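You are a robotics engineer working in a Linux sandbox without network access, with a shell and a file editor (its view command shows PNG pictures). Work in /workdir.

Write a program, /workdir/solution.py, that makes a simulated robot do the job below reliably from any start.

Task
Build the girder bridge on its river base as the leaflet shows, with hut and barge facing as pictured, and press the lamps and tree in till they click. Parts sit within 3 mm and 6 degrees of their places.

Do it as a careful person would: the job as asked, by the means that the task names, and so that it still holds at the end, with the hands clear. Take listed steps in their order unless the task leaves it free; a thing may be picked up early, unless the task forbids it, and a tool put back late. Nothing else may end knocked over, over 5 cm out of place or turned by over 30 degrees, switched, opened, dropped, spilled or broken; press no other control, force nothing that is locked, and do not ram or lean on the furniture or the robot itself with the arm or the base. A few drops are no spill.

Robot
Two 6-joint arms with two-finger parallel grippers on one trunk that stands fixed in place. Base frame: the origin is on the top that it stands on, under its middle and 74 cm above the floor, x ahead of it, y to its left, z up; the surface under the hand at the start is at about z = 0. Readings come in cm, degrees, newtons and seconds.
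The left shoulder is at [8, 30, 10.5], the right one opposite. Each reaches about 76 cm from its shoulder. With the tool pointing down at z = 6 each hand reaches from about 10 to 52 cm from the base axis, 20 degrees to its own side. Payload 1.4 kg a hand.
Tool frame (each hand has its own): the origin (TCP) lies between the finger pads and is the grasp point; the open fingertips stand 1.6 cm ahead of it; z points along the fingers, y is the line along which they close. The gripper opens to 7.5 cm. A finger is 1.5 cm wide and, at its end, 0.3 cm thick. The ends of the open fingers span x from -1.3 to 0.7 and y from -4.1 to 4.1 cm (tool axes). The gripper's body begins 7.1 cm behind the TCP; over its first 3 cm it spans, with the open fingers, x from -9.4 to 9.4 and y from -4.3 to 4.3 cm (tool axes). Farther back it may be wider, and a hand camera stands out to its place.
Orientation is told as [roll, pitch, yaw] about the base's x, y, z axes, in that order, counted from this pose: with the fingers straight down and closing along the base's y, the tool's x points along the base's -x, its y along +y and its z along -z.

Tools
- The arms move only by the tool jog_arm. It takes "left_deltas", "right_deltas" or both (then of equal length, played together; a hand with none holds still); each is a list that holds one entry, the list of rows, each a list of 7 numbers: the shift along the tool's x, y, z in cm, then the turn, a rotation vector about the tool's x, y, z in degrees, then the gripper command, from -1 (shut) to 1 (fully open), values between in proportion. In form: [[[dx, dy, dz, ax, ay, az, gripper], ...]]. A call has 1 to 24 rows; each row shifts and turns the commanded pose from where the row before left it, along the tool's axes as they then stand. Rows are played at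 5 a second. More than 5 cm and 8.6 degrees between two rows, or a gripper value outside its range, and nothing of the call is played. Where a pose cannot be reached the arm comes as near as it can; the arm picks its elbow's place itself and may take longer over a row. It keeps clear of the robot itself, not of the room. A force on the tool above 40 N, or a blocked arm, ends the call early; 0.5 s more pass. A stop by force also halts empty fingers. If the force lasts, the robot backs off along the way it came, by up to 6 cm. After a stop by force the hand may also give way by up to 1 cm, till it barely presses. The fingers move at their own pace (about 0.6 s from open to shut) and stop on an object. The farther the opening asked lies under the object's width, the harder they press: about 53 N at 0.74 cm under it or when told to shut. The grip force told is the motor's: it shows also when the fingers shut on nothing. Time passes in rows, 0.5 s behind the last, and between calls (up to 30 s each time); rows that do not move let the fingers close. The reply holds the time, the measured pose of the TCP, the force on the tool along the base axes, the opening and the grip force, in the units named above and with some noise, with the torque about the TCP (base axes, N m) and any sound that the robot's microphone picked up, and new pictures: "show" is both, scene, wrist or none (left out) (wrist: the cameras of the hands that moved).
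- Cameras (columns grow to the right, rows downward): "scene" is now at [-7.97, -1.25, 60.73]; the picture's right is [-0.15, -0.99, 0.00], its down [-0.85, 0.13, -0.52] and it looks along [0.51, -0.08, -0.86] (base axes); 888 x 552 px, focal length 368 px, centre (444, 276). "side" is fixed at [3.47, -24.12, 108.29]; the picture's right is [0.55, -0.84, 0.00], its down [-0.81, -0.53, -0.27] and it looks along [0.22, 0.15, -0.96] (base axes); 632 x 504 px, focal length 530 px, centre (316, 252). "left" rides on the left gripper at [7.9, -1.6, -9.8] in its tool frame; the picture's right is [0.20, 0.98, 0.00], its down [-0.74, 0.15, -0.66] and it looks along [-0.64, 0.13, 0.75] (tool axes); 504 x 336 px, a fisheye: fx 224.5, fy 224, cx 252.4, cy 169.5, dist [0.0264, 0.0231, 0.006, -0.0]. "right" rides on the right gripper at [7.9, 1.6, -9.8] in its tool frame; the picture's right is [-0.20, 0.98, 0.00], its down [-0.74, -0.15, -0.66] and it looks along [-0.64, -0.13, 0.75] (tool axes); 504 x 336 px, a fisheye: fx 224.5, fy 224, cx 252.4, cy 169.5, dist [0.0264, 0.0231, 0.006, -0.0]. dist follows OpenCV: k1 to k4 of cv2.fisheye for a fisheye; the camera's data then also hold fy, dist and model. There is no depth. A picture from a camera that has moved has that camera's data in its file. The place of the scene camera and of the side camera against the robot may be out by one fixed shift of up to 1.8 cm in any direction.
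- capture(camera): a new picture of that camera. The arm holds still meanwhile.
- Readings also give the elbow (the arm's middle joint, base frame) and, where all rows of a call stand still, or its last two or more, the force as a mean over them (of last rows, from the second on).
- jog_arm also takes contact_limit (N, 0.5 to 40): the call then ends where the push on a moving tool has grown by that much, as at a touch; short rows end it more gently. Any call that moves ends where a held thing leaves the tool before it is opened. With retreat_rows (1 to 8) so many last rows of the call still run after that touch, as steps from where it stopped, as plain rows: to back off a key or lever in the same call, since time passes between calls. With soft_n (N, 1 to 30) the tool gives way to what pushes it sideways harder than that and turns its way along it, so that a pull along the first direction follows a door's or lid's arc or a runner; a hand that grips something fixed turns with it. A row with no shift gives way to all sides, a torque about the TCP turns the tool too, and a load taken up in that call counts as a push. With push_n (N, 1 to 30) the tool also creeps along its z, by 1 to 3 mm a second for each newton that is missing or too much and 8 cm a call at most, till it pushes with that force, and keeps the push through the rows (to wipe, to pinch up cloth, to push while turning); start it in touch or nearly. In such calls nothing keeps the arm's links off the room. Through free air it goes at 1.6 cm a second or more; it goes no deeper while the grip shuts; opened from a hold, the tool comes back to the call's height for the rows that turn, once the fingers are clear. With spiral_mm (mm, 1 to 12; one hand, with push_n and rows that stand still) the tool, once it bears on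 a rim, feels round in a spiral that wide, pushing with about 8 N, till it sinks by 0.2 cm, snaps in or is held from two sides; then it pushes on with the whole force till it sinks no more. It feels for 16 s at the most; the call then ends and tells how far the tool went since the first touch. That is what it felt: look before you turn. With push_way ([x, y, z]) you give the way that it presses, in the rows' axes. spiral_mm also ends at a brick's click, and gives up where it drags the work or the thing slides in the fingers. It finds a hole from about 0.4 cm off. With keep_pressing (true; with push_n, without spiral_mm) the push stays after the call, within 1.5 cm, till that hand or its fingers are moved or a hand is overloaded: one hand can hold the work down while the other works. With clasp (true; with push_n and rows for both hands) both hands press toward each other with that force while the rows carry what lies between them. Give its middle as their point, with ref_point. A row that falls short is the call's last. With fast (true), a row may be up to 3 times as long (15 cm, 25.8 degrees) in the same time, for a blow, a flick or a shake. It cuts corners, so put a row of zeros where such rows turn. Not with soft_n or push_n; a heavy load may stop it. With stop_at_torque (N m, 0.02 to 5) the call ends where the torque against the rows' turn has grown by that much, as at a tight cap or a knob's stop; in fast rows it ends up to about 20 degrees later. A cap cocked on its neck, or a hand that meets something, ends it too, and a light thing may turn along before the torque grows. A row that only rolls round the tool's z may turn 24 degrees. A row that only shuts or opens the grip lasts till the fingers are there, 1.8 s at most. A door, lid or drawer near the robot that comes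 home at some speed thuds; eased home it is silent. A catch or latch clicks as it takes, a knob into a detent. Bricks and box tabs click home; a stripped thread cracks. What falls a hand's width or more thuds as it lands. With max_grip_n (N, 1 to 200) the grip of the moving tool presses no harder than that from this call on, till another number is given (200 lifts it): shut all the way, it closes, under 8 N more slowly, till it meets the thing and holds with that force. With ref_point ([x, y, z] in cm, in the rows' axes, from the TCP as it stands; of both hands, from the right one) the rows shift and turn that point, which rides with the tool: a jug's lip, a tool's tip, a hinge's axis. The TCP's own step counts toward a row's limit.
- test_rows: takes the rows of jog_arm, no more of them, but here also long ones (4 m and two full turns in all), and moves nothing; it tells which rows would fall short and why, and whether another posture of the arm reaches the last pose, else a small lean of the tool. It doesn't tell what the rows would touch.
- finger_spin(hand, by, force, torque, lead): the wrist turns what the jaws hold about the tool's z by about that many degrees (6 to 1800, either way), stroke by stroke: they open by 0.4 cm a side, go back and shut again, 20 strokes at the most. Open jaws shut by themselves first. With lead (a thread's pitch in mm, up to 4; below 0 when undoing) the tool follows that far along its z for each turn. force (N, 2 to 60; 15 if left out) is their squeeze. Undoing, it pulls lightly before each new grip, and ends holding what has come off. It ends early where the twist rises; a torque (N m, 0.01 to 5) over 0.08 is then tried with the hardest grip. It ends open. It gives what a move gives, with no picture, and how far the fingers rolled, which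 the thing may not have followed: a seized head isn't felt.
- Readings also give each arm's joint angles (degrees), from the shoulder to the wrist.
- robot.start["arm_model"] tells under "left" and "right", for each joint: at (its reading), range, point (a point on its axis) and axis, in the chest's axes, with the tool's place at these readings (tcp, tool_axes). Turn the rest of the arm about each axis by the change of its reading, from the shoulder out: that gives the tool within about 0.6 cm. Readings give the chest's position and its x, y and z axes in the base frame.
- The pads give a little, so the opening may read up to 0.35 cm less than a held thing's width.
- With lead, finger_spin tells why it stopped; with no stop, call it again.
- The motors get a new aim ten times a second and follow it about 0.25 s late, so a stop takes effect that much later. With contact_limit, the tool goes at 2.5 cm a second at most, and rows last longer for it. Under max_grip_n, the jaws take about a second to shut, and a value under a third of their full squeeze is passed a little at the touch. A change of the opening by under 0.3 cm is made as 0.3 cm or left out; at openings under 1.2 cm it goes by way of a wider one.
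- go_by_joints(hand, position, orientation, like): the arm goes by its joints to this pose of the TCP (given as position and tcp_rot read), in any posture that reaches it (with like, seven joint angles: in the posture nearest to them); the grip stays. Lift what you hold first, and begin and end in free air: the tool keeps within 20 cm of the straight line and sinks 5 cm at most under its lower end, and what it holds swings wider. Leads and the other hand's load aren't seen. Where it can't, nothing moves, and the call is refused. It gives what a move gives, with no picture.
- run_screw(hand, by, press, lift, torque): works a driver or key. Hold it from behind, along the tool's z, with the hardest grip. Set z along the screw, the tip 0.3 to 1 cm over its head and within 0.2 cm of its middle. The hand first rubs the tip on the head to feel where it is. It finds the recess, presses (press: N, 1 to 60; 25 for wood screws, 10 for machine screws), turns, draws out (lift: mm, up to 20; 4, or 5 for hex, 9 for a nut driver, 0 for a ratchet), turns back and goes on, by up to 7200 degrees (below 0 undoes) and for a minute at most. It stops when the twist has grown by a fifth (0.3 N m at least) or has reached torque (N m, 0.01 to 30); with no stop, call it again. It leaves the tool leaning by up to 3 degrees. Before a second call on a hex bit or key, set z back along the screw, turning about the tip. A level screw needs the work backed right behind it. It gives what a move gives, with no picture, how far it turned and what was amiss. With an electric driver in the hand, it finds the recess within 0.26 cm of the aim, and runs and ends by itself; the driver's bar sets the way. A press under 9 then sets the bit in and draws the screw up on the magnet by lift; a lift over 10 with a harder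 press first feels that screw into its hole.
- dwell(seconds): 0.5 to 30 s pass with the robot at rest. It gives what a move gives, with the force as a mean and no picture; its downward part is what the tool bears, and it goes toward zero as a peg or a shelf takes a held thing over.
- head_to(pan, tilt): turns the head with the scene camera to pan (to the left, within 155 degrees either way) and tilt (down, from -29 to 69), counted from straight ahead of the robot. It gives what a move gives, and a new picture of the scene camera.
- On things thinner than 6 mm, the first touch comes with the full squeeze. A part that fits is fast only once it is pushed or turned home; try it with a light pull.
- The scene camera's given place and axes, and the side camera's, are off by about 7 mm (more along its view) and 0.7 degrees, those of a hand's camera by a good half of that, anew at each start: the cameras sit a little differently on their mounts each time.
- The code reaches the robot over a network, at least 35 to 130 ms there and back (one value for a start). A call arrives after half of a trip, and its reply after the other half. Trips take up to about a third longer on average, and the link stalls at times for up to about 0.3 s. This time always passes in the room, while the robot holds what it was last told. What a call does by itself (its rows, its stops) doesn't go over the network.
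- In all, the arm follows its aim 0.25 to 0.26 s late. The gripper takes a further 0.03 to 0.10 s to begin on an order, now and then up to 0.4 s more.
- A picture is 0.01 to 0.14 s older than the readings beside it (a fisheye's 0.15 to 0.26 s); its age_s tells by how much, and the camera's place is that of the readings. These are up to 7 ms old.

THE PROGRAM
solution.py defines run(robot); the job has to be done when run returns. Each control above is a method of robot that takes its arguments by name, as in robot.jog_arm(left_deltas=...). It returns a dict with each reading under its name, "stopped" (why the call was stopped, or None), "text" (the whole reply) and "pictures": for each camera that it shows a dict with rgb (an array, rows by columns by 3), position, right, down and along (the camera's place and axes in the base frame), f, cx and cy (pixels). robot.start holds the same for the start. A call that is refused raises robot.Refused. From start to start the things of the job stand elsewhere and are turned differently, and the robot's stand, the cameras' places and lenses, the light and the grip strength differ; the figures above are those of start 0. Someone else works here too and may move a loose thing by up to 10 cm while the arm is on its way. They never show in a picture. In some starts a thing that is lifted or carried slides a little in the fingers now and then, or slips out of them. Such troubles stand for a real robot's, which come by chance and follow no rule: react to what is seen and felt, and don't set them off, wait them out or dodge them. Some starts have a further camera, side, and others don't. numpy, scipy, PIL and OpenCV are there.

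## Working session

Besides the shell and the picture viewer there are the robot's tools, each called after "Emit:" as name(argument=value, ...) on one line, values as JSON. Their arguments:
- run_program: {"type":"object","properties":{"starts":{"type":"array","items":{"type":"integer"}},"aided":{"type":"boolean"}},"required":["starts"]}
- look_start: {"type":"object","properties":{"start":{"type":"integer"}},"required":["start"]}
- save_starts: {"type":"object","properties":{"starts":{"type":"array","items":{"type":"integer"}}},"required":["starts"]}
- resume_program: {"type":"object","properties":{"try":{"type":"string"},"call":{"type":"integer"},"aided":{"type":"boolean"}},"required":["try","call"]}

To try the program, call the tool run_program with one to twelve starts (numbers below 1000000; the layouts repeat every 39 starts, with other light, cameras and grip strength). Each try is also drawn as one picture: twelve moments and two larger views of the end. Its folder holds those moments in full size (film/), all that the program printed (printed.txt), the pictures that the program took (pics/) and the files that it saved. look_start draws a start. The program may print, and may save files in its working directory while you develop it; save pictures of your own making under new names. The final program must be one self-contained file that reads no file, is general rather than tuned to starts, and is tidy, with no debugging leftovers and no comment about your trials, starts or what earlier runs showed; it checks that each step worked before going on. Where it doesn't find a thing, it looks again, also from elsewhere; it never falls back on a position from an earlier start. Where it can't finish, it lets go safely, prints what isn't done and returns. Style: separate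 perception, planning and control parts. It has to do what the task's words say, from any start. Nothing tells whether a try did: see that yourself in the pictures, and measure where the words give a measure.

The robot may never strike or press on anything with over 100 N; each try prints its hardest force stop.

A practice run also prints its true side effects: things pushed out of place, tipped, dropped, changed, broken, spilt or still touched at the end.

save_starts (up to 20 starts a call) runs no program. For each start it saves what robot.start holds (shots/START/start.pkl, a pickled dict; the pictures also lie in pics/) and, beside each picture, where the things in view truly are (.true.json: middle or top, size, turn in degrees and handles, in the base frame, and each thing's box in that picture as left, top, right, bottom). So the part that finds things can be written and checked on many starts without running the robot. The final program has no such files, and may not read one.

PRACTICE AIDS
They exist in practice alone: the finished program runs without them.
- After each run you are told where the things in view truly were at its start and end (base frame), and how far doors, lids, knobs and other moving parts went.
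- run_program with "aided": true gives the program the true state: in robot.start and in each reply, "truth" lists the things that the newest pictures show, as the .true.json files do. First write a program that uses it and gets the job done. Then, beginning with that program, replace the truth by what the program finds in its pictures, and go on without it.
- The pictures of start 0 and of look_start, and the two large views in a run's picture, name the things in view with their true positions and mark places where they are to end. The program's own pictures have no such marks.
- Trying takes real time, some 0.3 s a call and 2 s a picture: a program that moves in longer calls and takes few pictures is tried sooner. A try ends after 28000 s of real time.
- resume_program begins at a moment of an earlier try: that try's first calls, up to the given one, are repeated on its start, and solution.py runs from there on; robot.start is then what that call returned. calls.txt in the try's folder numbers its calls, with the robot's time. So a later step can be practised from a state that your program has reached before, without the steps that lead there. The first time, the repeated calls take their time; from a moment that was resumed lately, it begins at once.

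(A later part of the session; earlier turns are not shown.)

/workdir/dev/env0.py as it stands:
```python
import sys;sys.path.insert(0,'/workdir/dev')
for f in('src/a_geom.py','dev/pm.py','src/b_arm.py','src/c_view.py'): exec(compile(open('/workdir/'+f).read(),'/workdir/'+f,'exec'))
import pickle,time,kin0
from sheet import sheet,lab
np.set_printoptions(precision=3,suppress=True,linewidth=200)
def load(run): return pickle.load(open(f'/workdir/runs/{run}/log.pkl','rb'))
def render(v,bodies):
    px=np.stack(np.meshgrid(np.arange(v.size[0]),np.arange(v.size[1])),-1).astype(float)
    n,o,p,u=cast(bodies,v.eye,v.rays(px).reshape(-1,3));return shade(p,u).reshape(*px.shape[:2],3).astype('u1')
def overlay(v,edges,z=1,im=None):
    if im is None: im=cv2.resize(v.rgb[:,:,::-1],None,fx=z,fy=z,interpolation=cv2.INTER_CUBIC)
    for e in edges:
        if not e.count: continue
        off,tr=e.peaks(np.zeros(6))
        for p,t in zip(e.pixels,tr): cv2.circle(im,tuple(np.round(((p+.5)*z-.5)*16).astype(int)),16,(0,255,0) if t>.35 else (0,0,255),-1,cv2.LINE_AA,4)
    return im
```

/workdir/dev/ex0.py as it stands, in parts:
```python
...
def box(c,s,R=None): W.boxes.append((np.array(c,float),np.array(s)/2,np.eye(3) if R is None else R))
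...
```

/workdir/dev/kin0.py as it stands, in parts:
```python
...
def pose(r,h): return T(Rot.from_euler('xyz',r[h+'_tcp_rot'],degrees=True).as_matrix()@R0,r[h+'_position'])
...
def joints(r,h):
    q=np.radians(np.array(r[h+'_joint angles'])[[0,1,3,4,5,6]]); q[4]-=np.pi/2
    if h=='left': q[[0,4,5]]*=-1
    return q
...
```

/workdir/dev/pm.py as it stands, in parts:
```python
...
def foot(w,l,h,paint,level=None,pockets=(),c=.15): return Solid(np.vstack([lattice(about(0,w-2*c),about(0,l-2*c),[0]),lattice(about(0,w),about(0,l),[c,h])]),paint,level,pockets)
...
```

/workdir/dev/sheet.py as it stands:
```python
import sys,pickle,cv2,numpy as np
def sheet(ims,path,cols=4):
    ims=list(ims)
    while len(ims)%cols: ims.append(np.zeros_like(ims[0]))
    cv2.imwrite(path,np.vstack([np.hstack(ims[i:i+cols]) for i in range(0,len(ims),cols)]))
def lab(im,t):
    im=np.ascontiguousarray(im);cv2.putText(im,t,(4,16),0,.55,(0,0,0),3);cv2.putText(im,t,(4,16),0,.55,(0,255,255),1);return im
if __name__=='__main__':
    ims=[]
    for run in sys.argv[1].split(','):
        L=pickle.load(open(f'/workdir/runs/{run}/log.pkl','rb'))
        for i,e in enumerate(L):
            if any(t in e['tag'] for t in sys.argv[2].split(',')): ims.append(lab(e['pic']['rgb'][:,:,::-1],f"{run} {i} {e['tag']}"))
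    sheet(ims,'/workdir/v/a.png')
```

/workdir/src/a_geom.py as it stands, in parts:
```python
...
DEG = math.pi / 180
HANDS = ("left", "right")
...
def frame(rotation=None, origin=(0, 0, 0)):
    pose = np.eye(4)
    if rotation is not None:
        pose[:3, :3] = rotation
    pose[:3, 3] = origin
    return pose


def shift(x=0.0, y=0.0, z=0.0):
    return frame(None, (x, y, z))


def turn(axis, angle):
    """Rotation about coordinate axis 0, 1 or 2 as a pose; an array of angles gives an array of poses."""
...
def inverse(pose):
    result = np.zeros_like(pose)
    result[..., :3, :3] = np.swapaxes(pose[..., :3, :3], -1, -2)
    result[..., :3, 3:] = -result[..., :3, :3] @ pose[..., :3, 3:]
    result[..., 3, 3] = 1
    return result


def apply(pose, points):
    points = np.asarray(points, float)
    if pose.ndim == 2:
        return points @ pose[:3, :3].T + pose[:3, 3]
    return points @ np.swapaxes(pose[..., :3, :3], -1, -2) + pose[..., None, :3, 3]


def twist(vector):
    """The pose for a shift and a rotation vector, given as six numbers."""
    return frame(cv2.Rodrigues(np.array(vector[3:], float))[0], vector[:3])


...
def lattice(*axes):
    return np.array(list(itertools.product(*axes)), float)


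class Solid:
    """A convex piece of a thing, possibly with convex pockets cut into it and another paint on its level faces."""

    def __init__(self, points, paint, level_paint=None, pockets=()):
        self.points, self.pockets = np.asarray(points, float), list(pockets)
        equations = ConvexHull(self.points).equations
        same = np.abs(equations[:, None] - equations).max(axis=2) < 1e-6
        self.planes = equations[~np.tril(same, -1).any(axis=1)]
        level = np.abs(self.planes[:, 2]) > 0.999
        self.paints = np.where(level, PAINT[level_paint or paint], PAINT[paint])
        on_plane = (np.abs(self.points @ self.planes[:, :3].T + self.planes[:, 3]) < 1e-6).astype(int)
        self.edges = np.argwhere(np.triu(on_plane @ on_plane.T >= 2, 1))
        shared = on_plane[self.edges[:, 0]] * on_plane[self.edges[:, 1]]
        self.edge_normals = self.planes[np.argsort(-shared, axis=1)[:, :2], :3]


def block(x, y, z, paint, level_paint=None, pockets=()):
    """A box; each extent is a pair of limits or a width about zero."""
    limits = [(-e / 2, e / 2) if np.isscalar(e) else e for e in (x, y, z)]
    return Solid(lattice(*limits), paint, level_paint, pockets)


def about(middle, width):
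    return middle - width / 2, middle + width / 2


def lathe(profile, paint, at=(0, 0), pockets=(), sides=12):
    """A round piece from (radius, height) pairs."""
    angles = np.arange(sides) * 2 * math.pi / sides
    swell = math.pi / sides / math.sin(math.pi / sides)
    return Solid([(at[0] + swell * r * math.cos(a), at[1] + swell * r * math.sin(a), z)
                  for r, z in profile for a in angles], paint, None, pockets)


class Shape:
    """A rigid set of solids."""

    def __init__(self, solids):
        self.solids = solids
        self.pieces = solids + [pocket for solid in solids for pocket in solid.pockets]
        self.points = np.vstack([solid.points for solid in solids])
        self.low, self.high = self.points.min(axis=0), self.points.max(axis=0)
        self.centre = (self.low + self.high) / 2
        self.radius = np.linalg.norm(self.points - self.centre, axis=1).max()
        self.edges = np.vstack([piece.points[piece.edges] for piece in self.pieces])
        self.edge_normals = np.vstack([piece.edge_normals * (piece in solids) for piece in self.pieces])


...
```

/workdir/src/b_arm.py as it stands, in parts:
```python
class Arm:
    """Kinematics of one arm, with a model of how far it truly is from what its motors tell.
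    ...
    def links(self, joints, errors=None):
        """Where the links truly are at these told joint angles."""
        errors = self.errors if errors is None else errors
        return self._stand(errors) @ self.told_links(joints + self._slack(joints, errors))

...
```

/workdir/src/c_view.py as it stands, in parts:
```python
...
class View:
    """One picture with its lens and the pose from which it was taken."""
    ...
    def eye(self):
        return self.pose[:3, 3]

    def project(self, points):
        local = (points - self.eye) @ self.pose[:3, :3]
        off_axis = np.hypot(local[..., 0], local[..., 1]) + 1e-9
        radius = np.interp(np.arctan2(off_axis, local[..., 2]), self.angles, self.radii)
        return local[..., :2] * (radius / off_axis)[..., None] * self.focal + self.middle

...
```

```bash
cd /workdir && mv src/b_arm.py src/c_arm.py && mv src/c_view.py src/d_view.py && cp src/d_view.py dev/old_view.py && cp src/a_geom.py dev/old_geom.py && sed -i "s#'src/a_geom.py','dev/pm.py','src/b_arm.py','src/c_view.py'#'dev/old_geom.py','dev/pm.py','src/c_arm.py','dev/old_view.py'#" dev/env0.py && python - <<'E'
s=open('/workdir/src/a_geom.py').read()
s=s.replace('''    """A rigid set of solids."""

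    def __init__(self, solids):
        self.solids = solids
''','''    """A rigid set of solids. For collisions it is a box for each solid, or for each storey if heights are given."""

    def __init__(self, solids, storeys=None):
        self.solids = solids
        groups = {}
        for number, solid in enumerate(solids):
            key = number if storeys is None else np.searchsorted(storeys, solid.points[:, 2].min() + 0.01)
            groups.setdefault(key, []).extend(solid.points)
        self.boxes = np.array([(np.min(points, axis=0), np.max(points, axis=0)) for points in groups.values()])
''')
s=s.replace('''def about(middle''','''def plinth(length, width, height, paint, level_paint=None, pockets=()):
    """A box that stands on the origin, its lower edges chamfered."""
    sole = lattice(about(0, length - 0.3), about(0, width - 0.3), [0])
    body = lattice(about(0, length), about(0, width), (0.15, height))
    return Solid(np.vstack([sole, body]), paint, level_paint, pockets)


def about(middle''')
s=s.replace('''class Solid:''','''def upright(direction):
    """The least turn that brings a direction to point straight up."""
    axis = np.cross(direction, (0, 0, 1))
    sine = np.linalg.norm(axis)
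    return twist([0, 0, 0, *((axis / sine if sine > 1e-6 else np.eye(3)[0]) * math.atan2(sine, direction[2]))])


def angle_between(first, second):
    """The angle of the turn from one pose to another."""
    trace = np.sum(first[..., :3, :3] * second[..., :3, :3], axis=(-1, -2))
    return np.arccos(np.clip((trace - 1) / 2, -1, 1))


class Solid:''')
s=s.replace('''        equations = ConvexHull(self.points).equations
''','''        hull = ConvexHull(self.points)
        equations, self.volume = hull.equations, hull.volume
''')
open('/workdir/src/a_geom.py','w').write(s)
E
cat > src/b_kit.py <<'E'
# ======================================================================================================
# The kit, the bench and the robot
# ======================================================================================================

# Each paint's colour on faces that look up and on faces that look sideways. "motley" is any colour at all.
PAINTS = dict(
    motley=((190, 183, 170), (170, 163, 150)), table=((150, 155, 142), (60, 60, 55)),
    board=((220, 180, 110), (70, 45, 20)), beech=((190, 130, 75), (80, 40, 18)),
    grass=((125, 155, 65), (40, 55, 20)), water=((65, 130, 155), (30, 50, 60)),
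    plywood=((205, 180, 135), (70, 60, 40)), black=((45, 43, 42), (14, 12, 10)),
    ring=((150, 110, 30), (100, 70, 15)), brass=((220, 170, 50), (130, 80, 15)),
    concrete=((205, 197, 185), (105, 95, 78)), granite=((115, 110, 100), (48, 42, 32)),
    stone=((190, 165, 120), (95, 75, 45)), ballast=((135, 125, 112), (60, 55, 45)),
    sleeper=((58, 42, 35), (20, 14, 10)), rail=((200, 190, 165), (70, 55, 35)),
    brick=((170, 100, 80), (62, 25, 15)), steel=((135, 130, 122), (25, 22, 18)),
    green=((62, 120, 65), (12, 42, 16)), blue=((50, 90, 170), (8, 20, 60)),
    slate=((85, 85, 95), (22, 20, 20)), planks=((215, 195, 140), (125, 100, 55)),
    yellow=((225, 175, 35), (140, 85, 8)), white=((230, 225, 215), (140, 130, 115)),
    fir=((75, 125, 60), (14, 36, 12)), bark=((90, 50, 30), (35, 15, 8)),
    glass=((200, 180, 110), (130, 110, 60)), finger=((52, 50, 48), (26, 24, 22)))
PAINT = {name: number for number, name in enumerate(PAINTS)}
COLOURS = np.array(list(PAINTS.values()), np.float32)

# The kit's frame has its origin on the table under the middle of the river base; the bridge runs along its y.
BOARD_TOP, RACK_TOP, BASE_TOP, SOCKET, PIN = 0.93, 1.73, 2.65, 0.8, 0.7
BRIDGE_X, FRONT_X, ABUTMENT_Y, PIER_Y, SPAN, SLOT_Y, HUT_Y = 2.8, -4.5, 17.3, 5.5, 11.0, 2.35, 16.5
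LAMP_HOLES, TREE_HOLE = ((-4.8, 11.2), (-4.8, -11.2)), (-4.5, -16.8)
RACK_SLOTS = [shift(-16.5 + 3.8 * n, 35.2, RACK_TOP - SOCKET) @ turn(2, 90 * DEG) for n in range(6)]
HOLDER_HOLES = [shift(-16.5 + 5.5 * n, 25.5, RACK_TOP - PIN) for n in range(3)]


def river_base():
    def socket(x, y, length, width):
        return block(about(x, length + 0.09), about(y, width + 0.09), (BASE_TOP - 0.73, BASE_TOP + 0.003),
                     "black", "plywood")

    height = (BOARD_TOP, BASE_TOP)
    solids = [block(15, (9, 20), height, "black", "grass",
                    [socket(BRIDGE_X, ABUTMENT_Y, 5.6, 4.4), socket(FRONT_X, HUT_Y, 2.4, 3.4)]),
              block(15, (-20, -9), height, "black", "grass", [socket(BRIDGE_X, -ABUTMENT_Y, 5.6, 4.4)]),
              block(15, 18, height, "black", "water",
                    [socket(BRIDGE_X, y, 5.6, 3) for y in (PIER_Y, -PIER_Y)] + [socket(FRONT_X, 0, 2.2, 5.2)])]
    for place in (*LAMP_HOLES, TREE_HOLE):
        solids += [lathe([(0.7, BASE_TOP - 0.1), (0.7, BASE_TOP + 0.01)], "ring", place),
                   lathe([(0.35, BASE_TOP - 0.1), (0.35, BASE_TOP + 0.02)], "black", place)]
    shape = Shape(solids, [])
    shore = (np.abs(shape.edges[:, 0, 1]) == 9) & (shape.edges[:, 0, 1] == shape.edges[:, 1, 1])
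    shape.edges, shape.edge_normals = shape.edges[~shore], shape.edge_normals[~shore]
    return shape


BASE = river_base()
TABLE = Shape([block((-47.9, 31.8), (-150, 55.7), (-20, 0), "table")])
BOARD = Shape([block((-21, 10), 84, (-5, BOARD_TOP), "board")])
RACKS = Shape([block((-18.05, 4.05), (31, 39.4), (BOARD_TOP, RACK_TOP), "beech"),
               block((-17.75, -3.8), (24.1, 26.9), (BOARD_TOP, RACK_TOP), "beech")])
LEAFLET = Shape([block((0, 2), 42, (0, 30.3), "motley"), block((2, 4), 40, (0, 18), "motley")])
ROOM = Shape([block((32, 60), 400, (-80, 150), "motley"), block((5, 32), 400, (58, 70), "motley"),
              block((16, 31), (-150, -48), (0, 8), "motley"), block((16, 31), (-150, -54), (8, 17), "motley"),
              block((7.1, 16), (-150, -53), (0, 7.4), "motley"), block((12, 25), 42, (-5, 0.5), "motley")])
BENCH = [(BASE, np.eye(4)), (RACKS, np.eye(4)), (BOARD, np.eye(4)), (TABLE, np.eye(4)), (ROOM, np.eye(4)),
         (LEAFLET, shift(x=10.3) @ turn(1, 22 * DEG))]


def ground_height(x, y):
    """The height of table, board, racks or river base at places in the kit's frame."""
    height = np.zeros(np.shape(x))
    for low, high in (*BOARD.boxes, *RACKS.boxes, *BASE.boxes):
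        height = np.where((x > low[0]) & (x < high[0]) & (y > low[1]) & (y < high[1]), high[2], height)
    return height


def peg(x, z):
    shank = lattice(about(x, 0.6), about(0, 0.6), (z, z + 0.65))
    return Solid(np.vstack([shank, lattice(about(x, 0.32), about(0, 0.32), [z + 0.8])]), "brass")


def track(ends, sleepers, z):
    return ([block(ends, about(y, 0.12), (z + 0.17, z + 0.42), "rail") for y in (-0.875, 0.875)]
            + [block(about(x, 0.3), 2.9, (z, z + 0.17), "sleeper") for x in sleepers])


def girder(heights, paint):
    outline = [(-5.2, SOCKET), (5.2, SOCKET), *zip(np.linspace(-5.2, 5.2, len(heights)), heights)]
    return Shape([plinth(7, 0.4, SOCKET, paint), Solid([(x, y, z) for x, z in outline for y in (-0.35, 0.35)], paint)])


class Kind:
    """A sort of part, in a frame with the origin under the middle of its foot.

    turns is the number of turns about z that leave it the same. Each grip is the axis along which the fingers
    close, the box whose two faces they take, and the points where the middle of the fingertips may be.
    """

    def __init__(self, name, shape, turns, grips, depth=SOCKET):
        self.name, self.shape, self.grips, self.depth, self.round = name, shape, grips, depth, turns > 2
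        self.symmetries = turn(2, np.arange(turns) * 2 * math.pi / turns)
        self.mass_centre = np.average([solid.points.mean(axis=0) for solid in shape.solids], axis=0,
                                      weights=[solid.volume for solid in shape.solids])
        self.rests = self._find_rests()

    def _find_rests(self):
        """The poses in which it can lie on level ground, upright first, with its mass centre over the origin."""
        points, ups = self.shape.points, [np.array([0.0, 0.0, 1.0])]
        planes = ConvexHull(points).equations
        for plane in planes:
            below = self.mass_centre - plane[:3] * (plane[:3] @ self.mass_centre + plane[3])
            known = max((self.symmetries[:, :3, :3] @ up @ -plane[:3]).max() for up in ups) > 0.995
            if not known and (planes[:, :3] @ below + planes[:, 3]).max() < 1e-4:
                ups.append(-plane[:3])
        turned = [upright(up) @ shift(*-self.mass_centre) for up in ups]
        return [shift(z=-apply(pose, points)[:, 2].min()) @ pose for pose in turned]

    def nearest_twin(self, pose, other):
        """Of the poses that look the same as the first, the one that is turned most like the other."""
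        if self.round:
            relative = inverse(pose) @ other
            return pose @ turn(2, math.atan2(relative[1, 0] - relative[0, 1], relative[0, 0] + relative[1, 1]))
        twins = pose @ self.symmetries
        return twins[angle_between(twins, other).argmin()]


FOOTING = Kind("footing", Shape([
    plinth(3, 5.6, 2.6, "granite", "concrete", [block(1.9, 4.3, (1.8, 2.603), "black", "granite")])]), 2,
    [(0, ((-1.5, -2.8, 0.15), (1.5, 2.8, 2.6)), [(0, 0, 2.1), (0, 0, 1.4), (0, 1.9, 2.1), (0, -1.9, 2.1)]),
     (1, ((-1.5, -2.8, 0.15), (1.5, 2.8, 2.6)), [(0, 0, 2.1), (0, 0, 1.3)])])
ABUTMENT = Kind("abutment", Shape([
    plinth(4.4, 5.6, 6.44, "stone"), block(4.4, 5.6, (6.44, 6.8), "concrete"), peg(1.5, 6.8),
    block((-2.2, 0.7), 5.6, (6.8, 7.83), "stone", "ballast"), *track((-2.2, 0.7), np.linspace(-1.84, 0.34, 4), 7.83),
    *(block((-2.2, 0.7), about(y, 0.5), (7.83, 8.7), "stone", "concrete") for y in (-2.55, 2.55))], [6.8]), 1,
    [(0, ((-2.2, -2.8, 0.15), (2.2, 2.8, 6.8)), [(0, 0, 5.4), (0, 0, 3.8), (0, 0, 2.2)]),
     (1, ((-2.2, -2.8, 0.15), (2.2, 2.8, 7.4)), [(0, 0, 5.8), (0, 0, 4.0), (0, 0, 2.2)])])
PIER = Kind("pier", Shape([
    plinth(1.8, 4.2, 4.45, "brick"), block(2.8, 5, (4.45, 5), "concrete"), peg(0.7, 5), peg(-0.7, 5)], [4.45, 5]), 2,
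    [(0, ((-1.4, -2.5, 4.45), (1.4, 2.5, 5)), [(0, 0, 4.2)]),
     (1, ((-1.4, -2.5, 4.45), (1.4, 2.5, 5)), [(0, 0, 4.2), (0.4, 0, 4.6), (-0.4, 0, 4.6)]),
     (0, ((-0.9, -2.1, 0.15), (0.9, 2.1, 4.45)), [(0, 1.2, 2.4), (0, -1.2, 2.4), (0, 0, 1)]),
     (1, ((-0.9, -2.1, 0.15), (0.9, 2.1, 4.45)), [(0.3, 0, 2.3), (-0.3, 0, 2.3), (0, 0, 1)])])
DECK = Kind("deck", Shape([
    block(10.9, 5.8, (0, 1), "steel", None,
          [block(about(x, 0.76), 0.7, (-0.003, 1.003), "steel") for x in (-4.8, 4.8)]
          + [block(7.1, about(y, 0.5), (-0.003, 1.003), "steel") for y in (-SLOT_Y, SLOT_Y)]),
    *track(10.9, np.linspace(-3.75, 3.75, 12), 1)], [1]), 2,
    [(1, ((-5.45, -2.9, 0), (5.45, 2.9, 1)), [(x, 0, z) for x in (0, -3.5, 3.5) for z in (0.95, 1.15, 0.3)]),
     (2, ((-5.45, -1.45, 0), (5.45, 1.45, 1.42)), [(4.5, 0, 0.71), (-4.5, 0, 0.71)])])
STRAIGHT = Kind("straight girder", girder([3, 3], "green"), 2,
                [(1, ((-5.2, -0.35, 0.8), (5.2, 0.35, 3)), [(x, 0, 2.2) for x in (0, -2, 2, -4.2, 4.2)]),
                 (2, ((-5.2, -0.35, 0), (5.2, 0.35, 3)), [(x, y, 1.5) for x in (-2.5, 2.5) for y in (-0.6, 0.6)])])
BOWED = Kind("bowed girder", girder(4.2 - 1.8 * np.linspace(-1, 1, 11) ** 2, "blue"), 2,
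             [(1, ((-5.2, -0.35, 0.8), (5.2, 0.35, 3.6)),
               [(0, 0, 2.9)] + [(x, 0, 2.2) for x in (0, -2, 2, -4.2, 4.2)]),
              (2, ((-1, -0.35, 0), (1, 0.35, 4.2)), [(0, -0.6, 2.1), (0, 0.6, 2.1)])])
HUT = Kind("hut", Shape([
    plinth(3.4, 2.4, 0.8, "concrete"), block(3.4, 2.4, (0.8, 3.2), "planks"),
    Solid(np.vstack([lattice(about(0, 3.7), about(0, 2.7), [3.2]), lattice(about(0, 3.7), [0], [4.2])]), "slate"),
    block((-1.2, -0.3), (-1.22, -1.1), (0.8, 2.9), "sleeper"), block((0.3, 1.3), (-1.22, -1.1), (1.87, 2.8), "slate")],
    [3.2]), 1,
    [(0, ((-1.85, -0.9, 3.2), (1.85, 0.9, 3.9)), [(0, 0, 3.1), (0.4, 0.4, 3.3), (0, -0.4, 3.3)]),
     (1, ((-1.85, -1.35, 3.15), (1.85, 1.35, 3.35)), [(0, 0, 2.7)]),
     (0, ((-1.7, -1.2, 0.15), (1.7, 1.2, 3.2)), [(0, 0, 1), (0, 0.5, 2.1), (0, -0.5, 2.1)]),
     (1, ((-1.7, -1.22, 0.15), (1.7, 1.22, 3.2)), [(0, 0, 1), (0.9, 0, 2.1), (-0.9, 0, 2.1)])])
BARGE = Kind("barge", Shape([
    plinth(5.2, 2.2, 0.8, "black"), block((-2.6, -1), 1.6, (1.76, 3), "white"),
    Solid(np.vstack([lattice((-2.9, 2.4), about(0, 2.2), (0.8, 1.75)), lattice([3.6], [0], (0.8, 1.75))]), "yellow"),
    block((-0.6, 2.1), 1.5, (1.7, 1.95), "black"), block((-1.1, -0.98), 1.2, (2.3, 2.7), "black")], [1.76]), 1,
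    [(1, ((-2.9, -1.1, 0.15), (2.4, 1.1, 1.75)), [(0, 0, 1.85), (0, 0, 2.05), (0, 0, 1.2), (-2, 0, 1.85)]),
     (0, ((-2.6, -0.8, 1.95), (-0.98, 0.8, 3)), [(-1.8, 0, 2.9), (-1.8, 0, 3.1)]),
     (2, ((-2.6, -0.8, 0), (-1, 0.8, 3)), [(-1.8, 0.3, 1.5), (-1.8, -0.3, 1.5)])])
LAMP = Kind("lamp", Shape([
    lathe([(0.2, 0), (0.33, 0.15), (0.33, PIN)], "black"), lathe([(0.68, PIN), (0.68, 1.95)], "black"),
    lathe([(0.12, 1.95), (0.12, 6.15)], "black"), lathe([(0.18, 6.15), (0.4, 6.93)], "glass"),
    lathe([(0.46, 6.93), (0.03, 7.4)], "black")], [PIN, 1.95, 6.15]), 24,
    [(1, ((-0.3, -0.69, PIN), (0.3, 0.69, 1.95)), [(0, 0, 1.75), (0, 0, 1.95), (0.35, 0, 1.7), (-0.35, 0, 1.7)]),
     (1, ((-0.1, -0.13, 1.95), (0.1, 0.13, 6.15)), [(0, 0, 4.8)])], PIN)
TREE = Kind("tree", Shape([
    lathe([(0.2, 0), (0.33, 0.15), (0.33, PIN)], "bark"), lathe([(0.68, PIN), (0.68, 3.2)], "bark"),
    *(lathe([(1.59 - 0.263 * n, 3.2 + 1.07 * n), (0.02, min(5.4 + 1.07 * n, 8.35))], "fir") for n in range(4))]), 24,
    [(1, ((-0.3, -1.61, 3.1), (0.3, 1.61, 3.5)), [(0, 0, 3.0)]),
     (1, ((-0.3, -0.69, PIN), (0.3, 0.69, 3.2)), [(0, 0, 1.4), (0, 0, 2.2)])], PIN)
KINDS = (FOOTING, ABUTMENT, PIER, DECK, STRAIGHT, BOWED, BARGE, HUT, LAMP, TREE)


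class Seat:
    """A place in the finished model: the leaflet's step, what goes there, where, and the seats that carry it."""

    def __init__(self, step, kind, name, place, yaw_deg, hosts=()):
        self.step, self.kind, self.hosts = step, kind, hosts
        self.name, self.pose = f"{name} {kind.name}".strip(), shift(*place) @ turn(2, yaw_deg * DEG)


def leaflet_seats():
    """The hut's door faces the front, and the barge's bow points to the right."""
    floor, sides = BASE_TOP - SOCKET, (("left", 1), ("right", -1))
    footings = [Seat(2, FOOTING, name, (BRIDGE_X, side * PIER_Y, floor), 90) for name, side in sides]
    abutments = [Seat(3, ABUTMENT, name, (BRIDGE_X, side * ABUTMENT_Y, floor), -90 * side) for name, side in sides]
    piers = [Seat(4, PIER, name, (BRIDGE_X, side * PIER_Y, floor + 1.8), 90, [footing])
             for (name, side), footing in zip(sides, footings)]
    bearers = [abutments[0], *piers, abutments[1]]
    seats = footings + abutments + piers
    for number, name in enumerate(("left", "middle", "right")):
        y = (1 - number) * SPAN
        deck = Seat(5, DECK, name, (BRIDGE_X, y, floor + 6.8), 90, bearers[number:number + 2])
        step, kind = (7, BOWED) if name == "middle" else (6, STRAIGHT)
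        seats += [deck] + [Seat(step, kind, f"{edge} {name}", (BRIDGE_X + x, y, floor + 7), 90, [deck])
                           for edge, x in (("rear", SLOT_Y), ("front", -SLOT_Y))]
    seats += [Seat(8, BARGE, "", (FRONT_X, 0, floor), -90), Seat(8, HUT, "", (FRONT_X, HUT_Y, floor), -90)]
    seats += [Seat(9, LAMP, name, (*hole, BASE_TOP - PIN), 0) for (name, _), hole in zip(sides, LAMP_HOLES)]
    return sorted(seats + [Seat(9, TREE, "", (*TREE_HOLE, BASE_TOP - PIN), 0)], key=lambda seat: seat.step)


SEATS = leaflet_seats()

# Sections through a finger from its tip back: z, x of its rear edge, and its inner and outer face beyond the gap.
FINGER_SECTIONS = np.array([(1.55, -0.45, 0.01, 0.27), (0.5, -1.46, 0.01, 0.48), (-1, -2.83, 0.08, 0.73),
                            (-2.1, -3.82, 0.15, 1.17), (-3.2, -4.92, 0.22, 1.64), (-4.3, -7.6, 0.6, 2.3),
                            (-4.7, -9.4, 0.7, 2.45), (-7, -9.4, 0.7, 2.45)])
FINGER_FRONT, FINGERTIP, WIDEST = 0.61, np.array([-0.1, 0, 0.75]), 7.5


def finger(side):
    rings = [[(x, side * y, z) for x in (FINGER_FRONT, rear) for y in faces] for z, rear, *faces in FINGER_SECTIONS]
    shape = Shape([Solid(front + back, "finger") for front, back in itertools.pairwise(rings)])
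    heights = shape.edges[:, :, 2]
    outline = (heights.min(axis=1) > -3.3) & ((np.ptp(heights, axis=1) > 0.1) | (heights[:, 0] > 1))
    shape.edges, shape.edge_normals = shape.edges[outline], shape.edge_normals[outline]
    return shape


def casing(*boxes):
    return Shape([block(*box, "motley") for box in boxes])


FINGERS = {1: finger(1), -1: finger(-1)}
LINKS = (casing(((-3.8, 5.5), 9, (-4.5, 3.5))),
         casing((6, 6.4, (3, 23)), (6.8, 9.6, (20, 29.8))),
         casing(((-8.8, 2), 9.6, (-3, 8)), ((-8.8, -3), 6.6, (8, 27.6))),
         casing(((-3, 3), 8, (-3, 3)), ((-9.6, -2), 6.4, (0, 10.6))),
         casing((6, 6, (-3.5, 8.2))),
         casing(((-9.5, 0.7), 8.6, (-8.7, -5.8)), ((-9.5, -6), 3, (-11, -8.7)), ((-2, 8), 4, (-12.4, -11))))
CAMERA = casing((2.4, 2.4, (-2.4, -0.05)))
STAND = casing((13, 13, (-5, 6)), (8, 8, (6, 22)), ((-13, 4), 9, (22, 56)),
               *(box for y in (-30, 30) for box in (((2.3, 9.7), about(y, 20), (-5, 0.5)),
                                                    ((2.2, 9.8), about(y, 7.6), (0, 6)))))


def finger_bodies(tool, gap):
    return [(shape, tool @ shift(y=side * gap / 2)) for side, shape in FINGERS.items()]


E
cd dev; cat > env.py <<'E'
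import sys,glob;sys.path[:0]=['/workdir/dev','/workdir']
for f in sorted(glob.glob('/workdir/src/*.py')): exec(compile(open(f).read(),f,'exec'))
import pickle,time,kin0
from sheet import sheet,lab
np.set_printoptions(precision=3,suppress=True,linewidth=200,legacy='1.25')
def load(run): return pickle.load(open(f'/workdir/runs/{run}/log.pkl','rb'))
def wire(im,v,bodies,z=1,col=(0,255,255),off=(0,0)):
    for S,P in bodies:
        E=apply(P,S.edges[:,:1]+(S.edges[:,1:]-S.edges[:,:1])*np.linspace(0,1,6)[:,None]);ok=((E-v.eye)@v.pose[:3,2]>.5).all(1)
        cv2.polylines(im,list(np.round(((v.project(E[ok])-off+.5)*z-.5)*16).astype(np.int32)),False,col,1,cv2.LINE_AA,4)
    return im
E
cat > t19.py <<'E'
from env import *
for k in KINDS: print(k.name,k.mass_centre,[tuple(r[2,:3].round(2)) for r in k.rests])
KS=pickle.load(open('kits.pkl','rb'));ims=[]
def draw(v,r,z,box):
    im=cv2.resize((255*(v.rgb[:,:,::-1]/255)**.6).astype('u1'),None,fx=z,fy=z,interpolation=cv2.INTER_CUBIC)
    for h in HANDS:
        a=Arm(h,np.eye(4));wire(im,v,zip(LINKS,a.links(kin0.joints(r,h))),z)
    wire(im,v,[(STAND,np.eye(4))],z,(0,0,255));return cv2.resize(im[box[1]:box[1]+620,box[0]:box[0]+950],(950,620))
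for s,c,z,box in((22,'scene',1.2,(0,30)),(33,'side',1.6,(0,150))):
    st=pickle.load(open(f'../shots/{s}/start.pkl','rb'));v=View(st['pictures'][c]);v.pose=KS[s]['K']@KS[s][c];ims.append(draw(v,st,z,box))
L=load('006_start1')
for i,z,box in((4,1.2,(50,0)),(15,2,(0,0)),(16,1.2,(50,0))): ims.append(draw(View(L[i]['pic']),L[i]['r'],z,box))
L=load('004_start1');C={i:c for i,c,t in pickle.load(open('cams.pkl','rb'))['004_start1']}
v=View(L[50]['pic']);v.pose=C[50];ims.append(wire(cv2.resize(v.rgb[:,:,::-1],None,fx=2,fy=2),v,BENCH[4:],2)[:620,:950])
sheet(ims,'/workdir/v/a.png',2)
E
python t19.py
```

```text
footing [0.    0.    0.917] [(0.0, 0.0, 1.0), (0.0, 1.0, 0.0), (-1.0, 0.0, 0.0), (0.0, 0.0, -1.0)]
abutment [-0.078  0.     2.975] [(0.0, 0.0, 1.0), (-1.0, 0.0, 0.0), (1.0, 0.0, 0.0), (0.0, 1.0, 0.0), (0.0, -1.0, 0.0), (0.0, 0.0, -1.0)]
pier [-0.     0.     2.173] [(0.0, 0.0, 1.0), (0.0, 1.0, 0.09), (0.0, 0.71, 0.71), (0.99, 0.0, 0.12), (0.0, 0.32, -0.95), (0.0, 0.0, -1.0)]
deck [-0.     0.     0.524] [(0.0, 0.0, 1.0), (0.0, -1.0, 0.0), (-1.0, 0.0, 0.0), (0.0, 0.0, -1.0)]
straight girder [0.    0.    1.718] [(0.0, 0.0, 1.0), (0.0, 1.0, 0.0), (-1.0, 0.0, 0.0), (0.0, 0.0, -1.0)]
bowed girder [0.    0.    2.812] [(0.0, 0.0, 1.0), (-0.07, 0.0, -1.0), (0.0, -1.0, 0.0)]
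barge [0.055 0.    1.1  ] [(0.0, 0.0, 1.0), (-0.3, -0.33, -0.9), (-0.3, 0.33, -0.9), (-0.26, 0.0, -0.97), (1.0, 0.0, 0.0), (0.97, 0.0, -0.23), (0.0, 0.71, 0.71), (0.0, -1.0, 0.0), (0.0, -0.71, 0.71), (0.0, 1.0, 0.0)]
hut [-0.003 -0.013  1.901] [(0.0, 0.0, 1.0), (0.0, 0.6, -0.8), (0.0, -0.6, -0.8), (-1.0, 0.0, 0.05), (0.0, 1.0, 0.05), (1.0, 0.0, 0.05), (0.0, -1.0, 0.05)]
lamp [-0.     0.     2.133] [(0.0, 0.0, 1.0), (0.26, 0.97, -0.04), (0.0, 0.0, -1.0)]
tree [-0.    -0.     4.568] [(0.0, 0.0, 1.0), (0.69, 0.69, -0.23), (0.0, 0.0, -1.0)]
```

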